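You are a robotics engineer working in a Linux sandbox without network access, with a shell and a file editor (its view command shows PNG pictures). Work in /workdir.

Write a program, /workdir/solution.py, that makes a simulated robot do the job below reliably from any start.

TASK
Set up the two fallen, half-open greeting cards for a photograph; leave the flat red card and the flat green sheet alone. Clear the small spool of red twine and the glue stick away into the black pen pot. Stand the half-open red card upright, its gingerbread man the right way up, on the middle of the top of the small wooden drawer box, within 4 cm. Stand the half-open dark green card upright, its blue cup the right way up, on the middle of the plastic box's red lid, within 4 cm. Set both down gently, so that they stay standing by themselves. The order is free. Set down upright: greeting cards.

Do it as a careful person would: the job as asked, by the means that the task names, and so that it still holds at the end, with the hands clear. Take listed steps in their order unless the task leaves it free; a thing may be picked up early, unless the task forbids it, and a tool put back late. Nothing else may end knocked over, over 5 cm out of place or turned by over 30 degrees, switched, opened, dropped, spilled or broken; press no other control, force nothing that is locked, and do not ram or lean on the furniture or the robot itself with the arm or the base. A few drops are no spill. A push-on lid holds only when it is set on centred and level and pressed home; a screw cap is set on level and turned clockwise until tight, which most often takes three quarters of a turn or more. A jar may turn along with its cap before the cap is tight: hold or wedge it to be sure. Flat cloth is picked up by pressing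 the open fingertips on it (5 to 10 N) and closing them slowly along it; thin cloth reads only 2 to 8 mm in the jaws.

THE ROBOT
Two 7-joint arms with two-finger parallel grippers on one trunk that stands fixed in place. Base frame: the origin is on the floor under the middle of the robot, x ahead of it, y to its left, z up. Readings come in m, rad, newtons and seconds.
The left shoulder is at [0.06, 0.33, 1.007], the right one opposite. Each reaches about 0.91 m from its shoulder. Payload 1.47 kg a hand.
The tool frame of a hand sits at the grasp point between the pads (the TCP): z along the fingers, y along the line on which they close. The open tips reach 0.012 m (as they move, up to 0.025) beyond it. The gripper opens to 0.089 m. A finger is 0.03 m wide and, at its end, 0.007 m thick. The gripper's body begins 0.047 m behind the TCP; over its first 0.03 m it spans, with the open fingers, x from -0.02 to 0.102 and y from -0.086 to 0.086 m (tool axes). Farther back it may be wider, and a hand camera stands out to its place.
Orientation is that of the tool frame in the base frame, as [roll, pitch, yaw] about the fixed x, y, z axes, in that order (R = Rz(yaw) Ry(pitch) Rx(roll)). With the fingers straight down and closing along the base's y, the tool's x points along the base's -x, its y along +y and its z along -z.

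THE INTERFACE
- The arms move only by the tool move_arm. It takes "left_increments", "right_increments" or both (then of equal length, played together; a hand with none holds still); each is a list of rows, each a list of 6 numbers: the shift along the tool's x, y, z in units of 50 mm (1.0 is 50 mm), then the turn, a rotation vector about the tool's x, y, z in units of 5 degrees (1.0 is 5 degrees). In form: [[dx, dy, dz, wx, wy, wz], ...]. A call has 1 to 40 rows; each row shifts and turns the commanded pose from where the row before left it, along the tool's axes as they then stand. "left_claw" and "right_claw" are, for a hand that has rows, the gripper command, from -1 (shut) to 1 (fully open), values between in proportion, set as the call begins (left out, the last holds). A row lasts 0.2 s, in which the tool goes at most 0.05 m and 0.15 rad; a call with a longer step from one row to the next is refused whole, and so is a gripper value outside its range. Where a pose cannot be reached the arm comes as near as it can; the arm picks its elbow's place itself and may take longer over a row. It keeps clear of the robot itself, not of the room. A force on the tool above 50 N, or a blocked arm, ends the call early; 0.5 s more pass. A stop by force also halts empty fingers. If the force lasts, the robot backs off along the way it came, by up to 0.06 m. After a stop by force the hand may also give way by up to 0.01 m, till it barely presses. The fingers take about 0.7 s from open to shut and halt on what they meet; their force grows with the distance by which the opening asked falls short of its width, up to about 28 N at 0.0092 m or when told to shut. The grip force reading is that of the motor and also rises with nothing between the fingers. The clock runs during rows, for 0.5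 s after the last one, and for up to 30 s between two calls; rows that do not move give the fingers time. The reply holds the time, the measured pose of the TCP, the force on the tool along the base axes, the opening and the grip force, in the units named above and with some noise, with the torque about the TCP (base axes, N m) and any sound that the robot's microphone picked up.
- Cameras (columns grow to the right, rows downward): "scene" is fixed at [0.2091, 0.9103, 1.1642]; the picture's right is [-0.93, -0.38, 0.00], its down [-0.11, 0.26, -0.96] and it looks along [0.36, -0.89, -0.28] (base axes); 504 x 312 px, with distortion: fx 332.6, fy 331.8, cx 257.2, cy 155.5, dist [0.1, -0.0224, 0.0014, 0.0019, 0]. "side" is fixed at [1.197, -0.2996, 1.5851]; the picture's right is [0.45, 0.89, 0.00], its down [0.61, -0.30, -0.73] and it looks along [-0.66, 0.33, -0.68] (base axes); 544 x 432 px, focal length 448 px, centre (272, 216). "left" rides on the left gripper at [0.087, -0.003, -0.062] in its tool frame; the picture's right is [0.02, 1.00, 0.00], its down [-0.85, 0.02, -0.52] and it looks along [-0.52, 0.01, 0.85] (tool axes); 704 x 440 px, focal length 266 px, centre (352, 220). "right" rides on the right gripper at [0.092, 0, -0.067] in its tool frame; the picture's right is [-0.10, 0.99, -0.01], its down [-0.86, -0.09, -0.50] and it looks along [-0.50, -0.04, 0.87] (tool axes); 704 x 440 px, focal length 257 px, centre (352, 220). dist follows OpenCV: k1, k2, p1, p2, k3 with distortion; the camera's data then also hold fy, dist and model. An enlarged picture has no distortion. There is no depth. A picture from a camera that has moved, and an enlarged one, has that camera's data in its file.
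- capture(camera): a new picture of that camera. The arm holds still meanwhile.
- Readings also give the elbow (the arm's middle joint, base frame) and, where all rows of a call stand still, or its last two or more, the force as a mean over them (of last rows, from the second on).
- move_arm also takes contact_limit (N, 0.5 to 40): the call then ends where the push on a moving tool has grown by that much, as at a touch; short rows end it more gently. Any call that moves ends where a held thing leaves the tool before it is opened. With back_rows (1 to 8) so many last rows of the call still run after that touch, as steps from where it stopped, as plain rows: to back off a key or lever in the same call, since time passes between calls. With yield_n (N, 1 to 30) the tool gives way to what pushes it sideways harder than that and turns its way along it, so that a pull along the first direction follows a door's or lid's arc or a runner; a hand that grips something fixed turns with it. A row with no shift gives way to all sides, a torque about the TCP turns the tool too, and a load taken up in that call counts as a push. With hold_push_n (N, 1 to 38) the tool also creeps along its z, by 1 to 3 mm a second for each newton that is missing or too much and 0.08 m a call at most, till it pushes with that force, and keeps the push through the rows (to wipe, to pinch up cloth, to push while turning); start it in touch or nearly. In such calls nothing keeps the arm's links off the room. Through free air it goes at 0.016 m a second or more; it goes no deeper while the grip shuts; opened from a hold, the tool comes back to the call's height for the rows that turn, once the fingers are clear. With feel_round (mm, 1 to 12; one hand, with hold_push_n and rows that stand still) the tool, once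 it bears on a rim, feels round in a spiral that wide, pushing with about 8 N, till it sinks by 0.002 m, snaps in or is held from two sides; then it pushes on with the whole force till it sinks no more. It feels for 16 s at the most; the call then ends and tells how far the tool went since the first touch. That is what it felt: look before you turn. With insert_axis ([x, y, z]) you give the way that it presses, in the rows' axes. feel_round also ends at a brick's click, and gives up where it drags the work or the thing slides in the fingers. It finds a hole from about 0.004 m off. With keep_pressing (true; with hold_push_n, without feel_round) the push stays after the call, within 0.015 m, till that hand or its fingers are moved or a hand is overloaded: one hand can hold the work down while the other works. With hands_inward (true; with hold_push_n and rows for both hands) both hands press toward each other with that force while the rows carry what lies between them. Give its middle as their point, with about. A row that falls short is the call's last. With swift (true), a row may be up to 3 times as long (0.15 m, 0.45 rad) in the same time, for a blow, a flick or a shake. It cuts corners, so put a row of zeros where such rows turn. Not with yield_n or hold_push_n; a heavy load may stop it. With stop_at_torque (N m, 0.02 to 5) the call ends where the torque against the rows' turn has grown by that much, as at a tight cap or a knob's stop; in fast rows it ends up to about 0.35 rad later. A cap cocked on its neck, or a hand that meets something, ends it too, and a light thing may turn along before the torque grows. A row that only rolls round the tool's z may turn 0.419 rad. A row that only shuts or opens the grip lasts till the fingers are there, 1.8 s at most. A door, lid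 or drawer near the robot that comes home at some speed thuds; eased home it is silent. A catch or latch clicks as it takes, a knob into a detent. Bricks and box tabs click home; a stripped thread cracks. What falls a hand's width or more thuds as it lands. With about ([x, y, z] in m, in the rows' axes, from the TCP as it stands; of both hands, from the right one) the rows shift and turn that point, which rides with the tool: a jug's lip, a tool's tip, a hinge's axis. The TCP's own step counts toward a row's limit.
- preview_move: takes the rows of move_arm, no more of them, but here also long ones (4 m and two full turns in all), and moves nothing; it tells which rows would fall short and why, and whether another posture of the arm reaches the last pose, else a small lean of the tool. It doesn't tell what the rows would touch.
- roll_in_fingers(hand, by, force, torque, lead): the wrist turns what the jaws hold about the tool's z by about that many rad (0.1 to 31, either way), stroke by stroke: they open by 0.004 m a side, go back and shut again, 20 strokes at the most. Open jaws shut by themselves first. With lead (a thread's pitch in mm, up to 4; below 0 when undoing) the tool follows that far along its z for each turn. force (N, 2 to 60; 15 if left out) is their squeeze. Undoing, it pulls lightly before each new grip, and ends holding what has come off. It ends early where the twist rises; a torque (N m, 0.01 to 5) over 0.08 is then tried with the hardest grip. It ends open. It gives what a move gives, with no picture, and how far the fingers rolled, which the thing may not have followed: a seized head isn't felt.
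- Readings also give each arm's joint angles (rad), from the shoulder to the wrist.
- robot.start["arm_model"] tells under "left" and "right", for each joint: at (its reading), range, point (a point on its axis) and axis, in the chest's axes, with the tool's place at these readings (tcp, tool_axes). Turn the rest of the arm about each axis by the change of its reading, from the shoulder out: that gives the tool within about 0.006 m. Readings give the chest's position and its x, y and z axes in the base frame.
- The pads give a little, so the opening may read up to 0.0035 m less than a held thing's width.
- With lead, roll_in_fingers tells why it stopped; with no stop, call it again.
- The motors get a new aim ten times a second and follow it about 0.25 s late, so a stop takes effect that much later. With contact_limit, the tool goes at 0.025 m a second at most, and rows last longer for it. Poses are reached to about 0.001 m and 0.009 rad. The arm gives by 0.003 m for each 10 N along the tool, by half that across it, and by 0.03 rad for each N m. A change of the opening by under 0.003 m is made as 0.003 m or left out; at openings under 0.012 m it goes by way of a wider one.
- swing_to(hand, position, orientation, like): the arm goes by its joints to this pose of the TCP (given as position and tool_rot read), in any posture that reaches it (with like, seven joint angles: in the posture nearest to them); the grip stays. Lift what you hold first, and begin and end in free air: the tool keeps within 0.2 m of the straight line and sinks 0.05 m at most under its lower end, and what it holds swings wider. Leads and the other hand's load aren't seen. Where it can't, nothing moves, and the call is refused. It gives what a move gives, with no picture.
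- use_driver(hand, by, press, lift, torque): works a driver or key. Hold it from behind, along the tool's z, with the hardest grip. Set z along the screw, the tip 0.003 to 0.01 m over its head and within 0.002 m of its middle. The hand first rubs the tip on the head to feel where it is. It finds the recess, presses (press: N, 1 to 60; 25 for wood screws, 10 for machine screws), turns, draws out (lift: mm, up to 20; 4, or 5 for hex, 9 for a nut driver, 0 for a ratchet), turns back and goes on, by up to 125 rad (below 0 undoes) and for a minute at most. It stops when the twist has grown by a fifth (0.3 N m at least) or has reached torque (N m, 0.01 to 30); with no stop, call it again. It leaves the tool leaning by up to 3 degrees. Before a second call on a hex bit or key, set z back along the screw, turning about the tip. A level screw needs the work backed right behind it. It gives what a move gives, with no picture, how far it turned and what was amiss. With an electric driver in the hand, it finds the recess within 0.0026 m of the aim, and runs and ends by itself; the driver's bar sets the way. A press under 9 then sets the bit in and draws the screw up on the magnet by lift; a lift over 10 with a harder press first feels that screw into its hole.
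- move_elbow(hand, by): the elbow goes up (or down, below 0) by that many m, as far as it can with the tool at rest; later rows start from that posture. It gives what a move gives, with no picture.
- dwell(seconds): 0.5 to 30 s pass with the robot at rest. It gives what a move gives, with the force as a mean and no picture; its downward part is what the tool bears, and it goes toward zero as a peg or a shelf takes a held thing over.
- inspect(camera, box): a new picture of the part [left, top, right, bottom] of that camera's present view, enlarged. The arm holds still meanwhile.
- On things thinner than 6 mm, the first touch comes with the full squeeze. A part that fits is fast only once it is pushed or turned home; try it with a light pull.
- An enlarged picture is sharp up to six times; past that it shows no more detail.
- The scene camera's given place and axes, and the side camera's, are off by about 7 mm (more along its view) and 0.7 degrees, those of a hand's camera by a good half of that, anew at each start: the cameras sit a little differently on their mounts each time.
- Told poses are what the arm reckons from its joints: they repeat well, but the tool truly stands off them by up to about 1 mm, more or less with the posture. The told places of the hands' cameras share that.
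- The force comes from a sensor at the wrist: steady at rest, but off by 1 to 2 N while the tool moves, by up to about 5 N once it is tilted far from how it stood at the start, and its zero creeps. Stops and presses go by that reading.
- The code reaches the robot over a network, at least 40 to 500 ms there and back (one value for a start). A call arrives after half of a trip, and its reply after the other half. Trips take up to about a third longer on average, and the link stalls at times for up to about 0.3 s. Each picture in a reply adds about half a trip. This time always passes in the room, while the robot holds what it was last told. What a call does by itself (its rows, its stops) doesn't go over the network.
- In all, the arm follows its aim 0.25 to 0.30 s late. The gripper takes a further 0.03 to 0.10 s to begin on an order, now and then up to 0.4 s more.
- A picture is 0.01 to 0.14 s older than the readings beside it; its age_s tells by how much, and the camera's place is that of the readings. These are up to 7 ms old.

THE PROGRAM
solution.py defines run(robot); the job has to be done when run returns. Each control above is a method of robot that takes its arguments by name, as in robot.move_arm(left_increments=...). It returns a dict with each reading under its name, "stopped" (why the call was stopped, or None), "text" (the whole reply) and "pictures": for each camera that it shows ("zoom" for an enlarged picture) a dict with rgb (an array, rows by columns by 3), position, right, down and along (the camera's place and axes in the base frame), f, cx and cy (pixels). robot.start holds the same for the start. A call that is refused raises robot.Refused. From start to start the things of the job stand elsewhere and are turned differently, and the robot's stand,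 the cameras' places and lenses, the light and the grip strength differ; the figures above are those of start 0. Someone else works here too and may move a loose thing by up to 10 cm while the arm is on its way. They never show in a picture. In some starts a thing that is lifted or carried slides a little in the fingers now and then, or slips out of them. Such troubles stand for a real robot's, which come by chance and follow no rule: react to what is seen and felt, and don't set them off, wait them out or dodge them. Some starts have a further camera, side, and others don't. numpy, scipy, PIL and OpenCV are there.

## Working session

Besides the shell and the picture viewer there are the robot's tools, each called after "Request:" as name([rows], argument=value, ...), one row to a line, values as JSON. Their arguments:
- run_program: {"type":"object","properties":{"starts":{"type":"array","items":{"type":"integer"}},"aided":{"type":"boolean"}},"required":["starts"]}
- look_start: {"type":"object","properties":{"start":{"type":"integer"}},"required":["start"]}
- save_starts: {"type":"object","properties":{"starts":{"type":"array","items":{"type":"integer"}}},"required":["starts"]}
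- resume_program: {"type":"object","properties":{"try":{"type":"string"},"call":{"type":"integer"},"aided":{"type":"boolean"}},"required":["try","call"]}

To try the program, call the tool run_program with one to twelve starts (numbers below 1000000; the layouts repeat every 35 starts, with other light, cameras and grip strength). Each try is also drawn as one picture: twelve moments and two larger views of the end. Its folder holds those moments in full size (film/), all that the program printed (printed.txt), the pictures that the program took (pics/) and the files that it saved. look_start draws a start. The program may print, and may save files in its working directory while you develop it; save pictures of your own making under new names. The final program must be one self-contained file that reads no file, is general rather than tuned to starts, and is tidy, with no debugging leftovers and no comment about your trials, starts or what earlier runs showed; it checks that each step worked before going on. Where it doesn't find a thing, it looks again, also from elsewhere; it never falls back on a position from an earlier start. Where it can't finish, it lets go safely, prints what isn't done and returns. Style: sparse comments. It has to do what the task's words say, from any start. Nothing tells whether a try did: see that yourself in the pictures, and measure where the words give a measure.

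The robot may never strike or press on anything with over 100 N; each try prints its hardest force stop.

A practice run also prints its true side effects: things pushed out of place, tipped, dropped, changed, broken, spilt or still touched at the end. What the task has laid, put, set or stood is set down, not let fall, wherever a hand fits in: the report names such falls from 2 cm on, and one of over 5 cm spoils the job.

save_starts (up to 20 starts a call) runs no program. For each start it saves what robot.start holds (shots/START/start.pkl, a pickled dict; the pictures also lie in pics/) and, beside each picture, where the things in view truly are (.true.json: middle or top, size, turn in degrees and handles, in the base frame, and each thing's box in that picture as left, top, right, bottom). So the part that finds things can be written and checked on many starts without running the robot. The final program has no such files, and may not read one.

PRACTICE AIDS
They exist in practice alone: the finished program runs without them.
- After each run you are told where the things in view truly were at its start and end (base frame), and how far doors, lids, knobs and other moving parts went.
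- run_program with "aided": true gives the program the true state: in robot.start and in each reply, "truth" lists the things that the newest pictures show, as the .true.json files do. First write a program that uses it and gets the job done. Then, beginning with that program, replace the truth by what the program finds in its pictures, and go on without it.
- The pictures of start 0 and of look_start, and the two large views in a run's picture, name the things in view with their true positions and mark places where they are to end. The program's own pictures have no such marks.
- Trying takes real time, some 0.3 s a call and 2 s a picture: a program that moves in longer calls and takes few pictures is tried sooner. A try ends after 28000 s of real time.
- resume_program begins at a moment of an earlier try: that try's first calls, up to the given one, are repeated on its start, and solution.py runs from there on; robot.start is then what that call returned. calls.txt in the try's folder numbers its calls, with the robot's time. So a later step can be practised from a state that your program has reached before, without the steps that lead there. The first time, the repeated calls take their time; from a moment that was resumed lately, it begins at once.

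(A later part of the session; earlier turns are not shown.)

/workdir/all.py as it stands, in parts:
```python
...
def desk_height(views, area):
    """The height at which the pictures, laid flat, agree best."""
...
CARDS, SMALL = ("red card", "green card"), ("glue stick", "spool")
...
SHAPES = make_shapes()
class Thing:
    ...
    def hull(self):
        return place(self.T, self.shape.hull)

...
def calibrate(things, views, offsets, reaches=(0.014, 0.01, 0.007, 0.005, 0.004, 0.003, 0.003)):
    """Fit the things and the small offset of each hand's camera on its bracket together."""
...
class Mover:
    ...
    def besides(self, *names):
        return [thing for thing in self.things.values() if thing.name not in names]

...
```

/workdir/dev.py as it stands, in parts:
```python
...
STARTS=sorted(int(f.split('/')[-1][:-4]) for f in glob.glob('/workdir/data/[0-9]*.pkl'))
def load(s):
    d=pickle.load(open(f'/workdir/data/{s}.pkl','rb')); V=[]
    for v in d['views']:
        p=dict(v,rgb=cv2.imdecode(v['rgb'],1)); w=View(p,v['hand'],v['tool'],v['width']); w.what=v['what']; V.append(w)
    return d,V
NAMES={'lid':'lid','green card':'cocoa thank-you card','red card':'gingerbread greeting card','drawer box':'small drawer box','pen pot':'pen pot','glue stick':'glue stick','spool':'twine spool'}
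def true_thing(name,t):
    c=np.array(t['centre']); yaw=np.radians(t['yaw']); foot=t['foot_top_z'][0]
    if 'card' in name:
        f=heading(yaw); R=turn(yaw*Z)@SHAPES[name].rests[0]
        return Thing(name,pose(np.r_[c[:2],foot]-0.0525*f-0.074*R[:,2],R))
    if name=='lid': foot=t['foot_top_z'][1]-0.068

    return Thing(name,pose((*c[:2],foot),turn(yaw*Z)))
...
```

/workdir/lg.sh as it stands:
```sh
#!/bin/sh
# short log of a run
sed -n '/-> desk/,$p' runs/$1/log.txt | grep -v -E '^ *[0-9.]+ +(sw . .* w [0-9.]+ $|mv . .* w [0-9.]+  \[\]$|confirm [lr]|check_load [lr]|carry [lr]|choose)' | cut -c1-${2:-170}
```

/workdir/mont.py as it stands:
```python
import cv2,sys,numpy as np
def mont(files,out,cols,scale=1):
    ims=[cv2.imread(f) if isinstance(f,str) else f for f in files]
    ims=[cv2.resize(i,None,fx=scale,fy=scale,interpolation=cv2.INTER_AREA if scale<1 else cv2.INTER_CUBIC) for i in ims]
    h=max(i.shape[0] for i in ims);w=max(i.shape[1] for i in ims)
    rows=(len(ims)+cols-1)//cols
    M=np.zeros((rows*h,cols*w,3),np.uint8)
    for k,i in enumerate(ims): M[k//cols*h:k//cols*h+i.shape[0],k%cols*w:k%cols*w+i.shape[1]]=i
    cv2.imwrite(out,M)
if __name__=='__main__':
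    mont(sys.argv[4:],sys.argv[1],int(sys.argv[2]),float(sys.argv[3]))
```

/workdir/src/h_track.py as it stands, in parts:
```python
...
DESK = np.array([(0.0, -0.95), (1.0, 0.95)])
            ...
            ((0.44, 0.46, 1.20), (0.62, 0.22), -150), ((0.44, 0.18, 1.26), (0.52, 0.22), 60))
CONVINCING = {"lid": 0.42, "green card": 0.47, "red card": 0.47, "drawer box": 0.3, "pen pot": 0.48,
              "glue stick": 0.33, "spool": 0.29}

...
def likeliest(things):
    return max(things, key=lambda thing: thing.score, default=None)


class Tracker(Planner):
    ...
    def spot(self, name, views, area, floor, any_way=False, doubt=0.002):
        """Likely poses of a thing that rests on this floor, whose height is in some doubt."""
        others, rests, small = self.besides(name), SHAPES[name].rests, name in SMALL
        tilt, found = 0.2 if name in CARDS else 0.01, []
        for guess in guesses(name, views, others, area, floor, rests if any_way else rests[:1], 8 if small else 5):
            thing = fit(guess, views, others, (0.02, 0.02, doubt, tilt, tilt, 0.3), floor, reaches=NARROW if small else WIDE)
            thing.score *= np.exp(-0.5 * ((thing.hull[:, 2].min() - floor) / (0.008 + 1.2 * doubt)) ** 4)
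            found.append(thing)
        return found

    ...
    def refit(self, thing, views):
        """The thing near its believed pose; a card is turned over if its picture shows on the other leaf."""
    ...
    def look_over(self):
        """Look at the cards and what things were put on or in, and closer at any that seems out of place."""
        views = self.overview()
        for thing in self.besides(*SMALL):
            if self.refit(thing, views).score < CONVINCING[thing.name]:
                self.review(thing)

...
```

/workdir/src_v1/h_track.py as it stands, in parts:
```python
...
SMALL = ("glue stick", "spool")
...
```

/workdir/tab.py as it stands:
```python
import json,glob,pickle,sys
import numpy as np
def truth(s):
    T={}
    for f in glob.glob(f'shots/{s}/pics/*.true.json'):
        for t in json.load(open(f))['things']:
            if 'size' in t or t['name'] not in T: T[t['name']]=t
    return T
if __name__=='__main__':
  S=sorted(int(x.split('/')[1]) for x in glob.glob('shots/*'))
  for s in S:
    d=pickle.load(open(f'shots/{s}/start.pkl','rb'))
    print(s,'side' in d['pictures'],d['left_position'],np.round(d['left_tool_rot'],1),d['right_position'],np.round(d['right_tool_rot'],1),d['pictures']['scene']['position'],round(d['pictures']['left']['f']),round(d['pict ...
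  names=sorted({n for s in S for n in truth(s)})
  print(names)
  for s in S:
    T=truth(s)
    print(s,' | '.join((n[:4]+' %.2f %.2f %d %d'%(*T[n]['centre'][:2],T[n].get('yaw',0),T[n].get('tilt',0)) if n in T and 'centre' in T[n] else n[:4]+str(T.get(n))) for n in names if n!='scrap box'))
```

View /workdir/start0/pics/000_side.png

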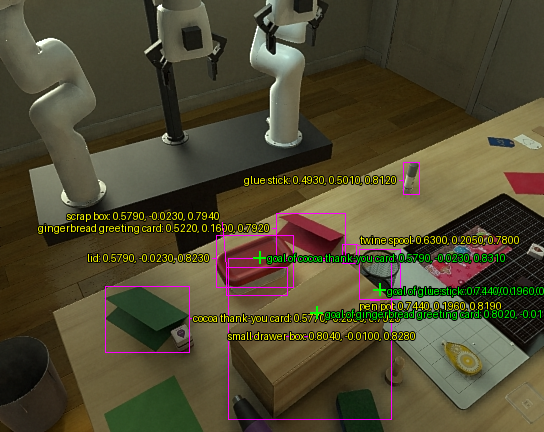

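```bash
cd /workdir && ls runs | tail -12; ls runs/$(ls runs | tail -1); cat t8.py; cat t11.py; cat bench.py; cat dev.py; cat vw.py
```

```text
016_start1
016_start2
016_start4
017_start0
018_start0
019_start1
019_start3
019_start5
019_start6
019_start7
019_start8
020_start5
calls.txt
film
film.png
printed.txt
solution.py
from dev import *
area=(np.array([0.0,-0.95]),np.array([1.0,0.95]))
for s in [int(a) for a in sys.argv[1:]] or STARTS:
    d,V=load(s); S=[v for v in V if not v.what]; t0=time.time()
    z=desk_height(S,area); off={h:np.eye(4) for h in HANDS}
    for rnd in (0,1):
      known=[]; line=''
      for n in list(SHAPES)[:7 if rnd else 5]:
        small=n in('glue stick','spool')
        G=guesses(n,S,known,area,z,[0],8 if small else 4); tt=true_thing(n,d['truth'][NAMES[n]])
        play=(0.02,0.02,0.002 if rnd else 0.01,*[0.2 if 'card' in n else 0.01]*2,0.3)
        G=[fit(g,S,known,play,z,reaches=NARROW if small else WIDE) for g in G]
        for g in G: g.score*=np.exp(-0.5*((g.hull[:,2].min()-z)/(0.01 if rnd else 0.02))**4)
        b=max(G,key=lambda g:g.score); 
        ok=[np.linalg.norm(g.centre-tt.centre)<0.02 for g in G]
        T=max([g.score for g,o in zip(G,ok) if o]+[0]); F=max([g for g,o in zip(G,ok) if not o],key=lambda g:g.score)
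        line+=' %s %.2f/%.2f'%(n[:3],T,F.score)
        if F.score>0.7*T: line+='(%s z%d t%d)'%(np.round((F.centre-tt.centre)[:2],2),1e3*(F.hull[:,2].min()-z),np.degrees(np.linalg.norm(resting(F,z)[3:])))
        known.append(b)
      if not rnd:
        calibrate(known,S,off); z=np.median([k.hull[:,2].min() for k in known if k.name!='pen pot'])
      print('%2d'%s,line)
from dev import *
from tab import truth
class Fake:
    def __init__(s,st): s.start=st
for s in [int(a) for a in sys.argv[1:]] or range(35):
    st=pickle.load(open(f'shots/{s}/start.pkl','rb')); T=truth(s)
    if not all(NAMES[n] in T for n in SHAPES): print(s,'missing',[n for n in SHAPES if NAMES[n] not in T]); continue
    P=Planner(Fake(st)); P.state=dict(st,**{h+'_joint angles':PARK for h in HANDS})
    P.things={n:true_thing(n,T[NAMES[n]]) for n in SHAPES}; P.desk=T['glue stick']['foot_top_z'][0]
    line=''
    for n in GOALS:
        t0=time.time(); p=P.plan(n)
        if p is None: line+=f' | {n[:3]} NONE'; continue
        load=Thing(n,p.load); o=min(P.places(p.hand,load),key=lambda o:o.cost+0.25*np.linalg.norm(o.hover-p.last))
        cov=P.is_covered(n); old=P.things[n]
        P.things[n]=th=Thing(n,o.tool@load.T); pot=P.things['pen pot']
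        line+=' | %s%s %s %.1f %.0fs '%(n[:3],'!'*int(cov),p.hand[0],p.cost,time.time()-t0)
        if 'card' in n: line+='a%d d%d s%d yaw%d'%(np.degrees(np.arcsin(-o.tool[2,2])),np.degrees(gap(p.tool@p.load,old.T)[1]),np.sign(o.tool[2,0]),np.degrees(np.arctan2(th.T[1,0],th.T[0,0])))
        else:
            fall=th.hull[:,2].min()-pot.T[2,3]-POT_FLOOR; foot=place(th.T,np.array([0*Z,2*th.shape.centre])); foot=foot[foot[:,2].argmin()]
            line+='t%d/%d l%d fall%d %s'%(np.degrees(np.arccos(min(1,-p.tool[2,2]))),np.degrees(np.arccos(min(1,-o.tool[2,2]))),np.degrees(np.arccos(min(1,abs(th.T[2,2])))),fall*1e3,np.round((foot-pot.centre)[:2]*1e3).astype(int))
            P.things[n]=Thing(n,pose((*foot[:2],pot.T[2,3]+POT_FLOOR)))
    print('%2d'%s,line,flush=True)
from vw import *
import os
def cases(runs):
    for run in runs:
        d,V=views(run); seen=set(); cache={}
        for name,ns,T0,T1,sc in d['fits']:
            if (name,tuple(ns)) in seen: continue
            seen.add((name,tuple(ns)))
            vs=[cache.setdefault(n,None) or cache.__setitem__(n,V[n]) or cache[n] for n in ns]; info=vs[-1].info
            t=info['truth'].get(NAMES[name]); held=name in info['held']; th=Thing(name,T1)
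            if not t or 'centre' not in t: continue
            c=np.array(t['centre'])-(0,0,0.025*(name=='lid')); good=np.linalg.norm(th.centre-c)<(0.025 if 'card' in name else 0.015)
            if good and not held and 'card' not in name and t.get('tilt',0)==0: th=true_thing(name,t)
            others=[] if held else [Thing(n,T) for n,T in {**info['things'],**info['held']}.items() if n!=name]
            yield run,name,ns,vs,th,others,held,good
def bench(C,names=None):
    rng=np.random.default_rng(0); R={}
    for run,name,ns,vs,th,others,held,good in C:
        if names and name not in names: continue
        kind='held' if held else {1:'one',2:'two',3:'three'}.get(len(ns),'all')
        r=R.setdefault((name,kind),dict(t=[],f=[],e=[],ts=[],fs=[],who=[]))
        tilt=0.1 if 'card' in name else 0.01
        play=(0.006,0.006,0.0005,0.005,0.005,0.08) if kind=='one' else (0.01,0.01,0.004,tilt,tilt,0.2)
        if held: play=(0.002,0.002,0.002,0.02,0.02,0.02)
        if good:
            for k in range(2):
                d=rng.normal(size=3)*((0.001,)*3 if held else (0.003,0.003,0.003*(kind!='one')))
                f=fit(Thing(name,shifted(th.T,d)),vs,others,play,reaches=NARROW)
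                r['t'].append(f.support); r['ts'].append(f.score); r['e'].append(np.linalg.norm(f.centre-th.centre)*1e3); r['who'].append((run[4:],ns[0]))
        if not held:
            for k in range(4):
                f=fit(Thing(name,shifted(th.T,rng.uniform(0.02,0.09)*heading(rng.uniform(0,7))*(good or k>0))),vs,others,play,reaches=NARROW)
                if not good or np.linalg.norm(f.centre-th.centre)>0.012: r['f'].append(f.support); r['fs'].append(f.score)
    for k in sorted(R):
        r=R[k]; p=lambda a,q:' '.join('%.2f'%x for x in np.percentile(a,q)) if len(a) else '-'
        print('%-11s%-6s n%3d sup %s | false %s || score %s | false %s || err %s'%(*k,len(r['t']),p(r['t'],(0,10,50)),p(r['f'],(90,98,100)),p(r['ts'],(0,10,50)),p(r['fs'],(90,98,100)),p(r['e'],(50,90,100))), r['who'][np.argmin(r['t'])] if r['t'] else '')
if __name__=='__main__':
    t0=time.time(); C=cases(sys.argv[1:]); bench(C); print(time.time()-t0)
import pickle,sys,time,glob
import numpy as np,cv2
from mont import mont
src=''.join(open(f).read() for f in sorted(glob.glob('/workdir/src/*.py')))
exec(compile(src,'all.py','exec'),globals()); open('/workdir/all.py','w').write(src)
STARTS=sorted(int(f.split('/')[-1][:-4]) for f in glob.glob('/workdir/data/[0-9]*.pkl'))
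def load(s):
    d=pickle.load(open(f'/workdir/data/{s}.pkl','rb')); V=[]
    for v in d['views']:
        p=dict(v,rgb=cv2.imdecode(v['rgb'],1)); w=View(p,v['hand'],v['tool'],v['width']); w.what=v['what']; V.append(w)
    return d,V
NAMES={'lid':'lid','green card':'cocoa thank-you card','red card':'gingerbread greeting card','drawer box':'small drawer box','pen pot':'pen pot','glue stick':'glue stick','spool':'twine spool'}
def true_thing(name,t):
    c=np.array(t['centre']); yaw=np.radians(t['yaw']); foot=t['foot_top_z'][0]
    if 'card' in name:
        f=heading(yaw); R=turn(yaw*Z)@SHAPES[name].rests[0]
        return Thing(name,pose(np.r_[c[:2],foot]-0.0525*f-0.074*R[:,2],R))
    if name=='lid': foot=t['foot_top_z'][1]-0.068

    return Thing(name,pose((*c[:2],foot),turn(yaw*Z)))
def err(a,b):
    d=(a.centre-b.centre)*1e3; n=a.shape.turns
    w=np.degrees(turn_of(a.T[:3,:3]@b.T[:3,:3].T)); x=a.T[:3,0];y=b.T[:3,0]
    yaw=np.degrees(np.arctan2(x[1],x[0])-np.arctan2(y[1],y[0])); yaw=0 if n==0 else (yaw+180/n)%(360/n)-180/n
    return np.r_[d,yaw]
def draw(v,things,scale=1):
    im=cv2.resize(v.rgb[...,::-1],None,fx=scale,fy=scale,interpolation=cv2.INTER_CUBIC)
    for t in things:
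        s=scan(t,v,v.free,0.004)
        for p in (v.project(s[0])+0.5)*scale-0.5: cv2.circle(im,tuple(np.int32(p*16)),20,(255,255,0),-1,cv2.LINE_AA,4)
    return im
np.set_printoptions(suppress=True,linewidth=220)
from dev import *
def views(run):
    d=pickle.load(open(f'/workdir/runs/{run}/views.pkl','rb')); V=[]
    class L:
        def __getitem__(s,i):
            v=d['views'][i]; w=View(dict(v,rgb=cv2.imdecode(v['rgb'],1)),v['hand'],v['tool'],v['width']); w.T=v['T']; w.info=v; return w
        def __len__(s): return len(d['views'])
    return d,L()
if __name__=='__main__':
    ims=[]
    for a in sys.argv[1:]:
        run,ns=a.split(':'); d,V=views(run)
        for n in map(int,ns.split(',')):
            v=V[n]; th=[Thing(f[0],f[3]) for f in d['fits'] if n in f[1]]
            im=draw(v,th); im[v.free==0]=im[v.free==0]//2+np.uint8([0,40,0]); cv2.putText(im,'%s %d %s'%(run[4:],n,' '.join('%.2f'%f[4] for f in d['fits'] if n in f[1])),(5,25),0,0.8,(0,255,255),2); ims.append(im)
    mont(ims,'v/a.png',3 if len(ims)!=4 else 2,0.75 if len(ims)>4 else 1)
```

```bash
cd /workdir && python - <<'E'
import re
p='src/h_track.py'; s=open(p).read()
s=s.replace('''CONVINCING = {"lid": 0.42, "green card": 0.47, "red card": 0.47, "drawer box": 0.3, "pen pot": 0.48,
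              "glue stick": 0.33, "spool": 0.29}''','''CONVINCING = {"lid": 0.3, "green card": 0.33, "red card": 0.33, "drawer box": 0.28, "pen pot": 0.23,
              "glue stick": 0.32, "spool": 0.27}''')
s=s.replace('''        tilt, found = 0.2 if name in CARDS else 0.01, []
''','''        tilt, found = 0.2 if name in CARDS else 0.01, []
        if name == "pen pot":  # it may stand on a mat
            floor, doubt = floor + 0.004, max(doubt, 0.006)
''')
s=s.replace("if self.refit(thing, views).score < CONVINCING[thing.name]:","if self.refit(thing, views).score < 0.7 * CONVINCING[thing.name]:")
open(p,'w').write(s)
E
cat > t8.py <<'E'
from dev import *
class Fake:
    def __init__(s,st): s.start=st
st=pickle.load(open('shots/0/start.pkl','rb'))
for s in [int(a) for a in sys.argv[1:]] or STARTS:
    d,V=load(s); views=[v for v in V if not v.what]; t0=time.time()
    J=Tracker(Fake(st)); J.desk=desk_height(views,DESK); line=''
    for doubt,names in ((0.01,[n for n in SHAPES if n not in SMALL]),(0.002,SHAPES)):
        J.things={}; line=''
        for n in names:
            G=J.spot(n,views,DESK,J.desk,doubt=doubt); tt=true_thing(n,d['truth'][NAMES[n]])
            ok=[np.linalg.norm(g.centre-tt.centre)<0.02 for g in G]
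            T=max([g.score for g,o in zip(G,ok) if o]+[0]); F=max([g.score for g,o in zip(G,ok) if not o]+[0])
            line+=' %s %.2f/%.2f%s'%(n[:3],T,F,'!' if F>0.7*T or T<0.6*CONVINCING[n] else ' ')
            best=likeliest(G)
            if best and best.score>0.6*CONVINCING[n]: J.things[n]=best
        calibrate(J.besides(),views,J.offsets)
        J.desk=np.median([t.hull[:,2].min() for t in J.besides('pen pot')])
        print('%2d'%s,line,'desk err %.1f'%(1e3*(J.desk-d['truth']['glue stick']['foot_top_z'][0])),'%.0fs'%(time.time()-t0),flush=True)
E
ls data; timeout 550 python t8.py
```

```text
0.pkl
1.pkl
12.pkl
15.pkl
18.pkl
21.pkl
24.pkl
30.pkl
33.pkl
34.pkl
4.pkl
5.pkl
7.pkl
9.pkl
 0  lid 0.41/0.10  gre 0.43/0.25  red 0.39/0.33! dra 0.31/0.18  pen 0.28/0.16  desk err 2.1 9s
 0  lid 0.49/0.11  gre 0.55/0.26  red 0.54/0.29  dra 0.36/0.17  pen 0.44/0.16  glu 0.34/0.19  spo 0.38/0.08  desk err 1.9 18s
 1  lid 0.23/0.10  gre 0.30/0.16  red 0.32/0.28! dra 0.26/0.11  pen 0.31/0.11  desk err -1.9 6s
 1  lid 0.37/0.10  gre 0.42/0.19  red 0.45/0.11  dra 0.37/0.13  pen 0.39/0.15  glu 0.35/0.15  spo 0.00/0.14! desk err -1.5 13s
 4  lid 0.41/0.12  gre 0.40/0.19  red 0.44/0.13  dra 0.31/0.14  pen 0.34/0.14  desk err -1.1 5s
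 4  lid 0.47/0.10  gre 0.50/0.22  red 0.50/0.13  dra 0.36/0.11  pen 0.38/0.15  glu 0.46/0.16  spo 0.41/0.20  desk err -0.9 11s
 5  lid 0.35/0.21  gre 0.31/0.21  red 0.33/0.09  dra 0.22/0.19! pen 0.26/0.16  desk err -2.4 5s
 5  lid 0.51/0.10  gre 0.51/0.26  red 0.61/0.03  dra 0.37/0.18  pen 0.45/0.17  glu 0.48/0.22  spo 0.44/0.00  desk err -2.3 11s
 7  lid 0.41/0.15  gre 0.52/0.23  red 0.52/0.47! dra 0.33/0.13  pen 0.43/0.13  desk err 1.1 5s
 7  lid 0.45/0.16  gre 0.55/0.23  red 0.55/0.06  dra 0.39/0.16  pen 0.47/0.13  glu 0.34/0.18  spo 0.46/0.20  desk err 1.0 11s
 9  lid 0.36/0.11  gre 0.33/0.18  red 0.53/0.34  dra 0.36/0.13  pen 0.40/0.12  desk err -0.5 5s
 9  lid 0.41/0.11  gre 0.49/0.21  red 0.58/0.09  dra 0.39/0.14  pen 0.48/0.15  glu 0.50/0.20  spo 0.39/0.20  desk err -0.5 11s
12  lid 0.48/0.11  gre 0.52/0.24  red 0.59/0.15  dra 0.39/0.16  pen 0.50/0.14  desk err 0.6 5s
12  lid 0.49/0.12  gre 0.54/0.24  red 0.61/0.15  dra 0.42/0.16  pen 0.53/0.14  glu 0.44/0.17  spo 0.50/0.15  desk err 0.6 11s
15  lid 0.41/0.15  gre 0.35/0.22  red 0.44/0.17  dra 0.32/0.14  pen 0.30/0.14  desk err -0.3 5s
15  lid 0.51/0.15  gre 0.57/0.25  red 0.63/0.17  dra 0.43/0.16  pen 0.43/0.18  glu 0.41/0.21  spo 0.44/0.12  desk err 0.0 11s
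18  lid 0.26/0.24! gre 0.22/0.17! red 0.39/0.15  dra 0.27/0.15  pen 0.26/0.16  desk err -1.2 5s
18  lid 0.45/0.22  gre 0.55/0.26  red 0.64/0.18  dra 0.39/0.18  pen 0.46/0.17  glu 0.50/0.18  spo 0.50/0.16  desk err -1.1 10s
21  lid 0.39/0.12  gre 0.37/0.16  red 0.51/0.10  dra 0.29/0.11  pen 0.40/0.12  desk err 0.7 5s
21  lid 0.53/0.14  gre 0.54/0.21  red 0.58/0.11  dra 0.41/0.16  pen 0.50/0.15  glu 0.37/0.19  spo 0.42/0.11  desk err 0.7 11s
24  lid 0.42/0.09  gre 0.45/0.22  red 0.43/0.10  dra 0.25/0.16  pen 0.32/0.13  desk err -1.2 5s
24  lid 0.52/0.13  gre 0.53/0.24  red 0.54/0.13  dra 0.39/0.17  pen 0.49/0.15  glu 0.37/0.18  spo 0.38/0.18  desk err -0.9 11s
30  lid 0.45/0.12  gre 0.39/0.21  red 0.60/0.14  dra 0.36/0.13  pen 0.45/0.15  desk err -1.5 5s
30  lid 0.50/0.16  gre 0.64/0.23  red 0.65/0.16  dra 0.41/0.15  pen 0.54/0.19  glu 0.41/0.29! spo 0.54/0.09  desk err -1.0 11s
33  lid 0.42/0.11  gre 0.48/0.20  red 0.49/0.49! dra 0.34/0.16  pen 0.38/0.13  desk err 1.4 5s
33  lid 0.48/0.10  gre 0.55/0.22  red 0.55/0.55! dra 0.42/0.17  pen 0.49/0.15  glu 0.43/0.17  spo 0.37/0.17  desk err 1.2 11s
34  lid 0.47/0.15  gre 0.52/0.20  red 0.59/0.16  dra 0.38/0.17  pen 0.45/0.14  desk err -3.0 5s
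34  lid 0.53/0.13  gre 0.55/0.25  red 0.62/0.17  dra 0.42/0.18  pen 0.49/0.16  glu 0.48/0.16  spo 0.45/0.12  desk err -2.3 11s
```

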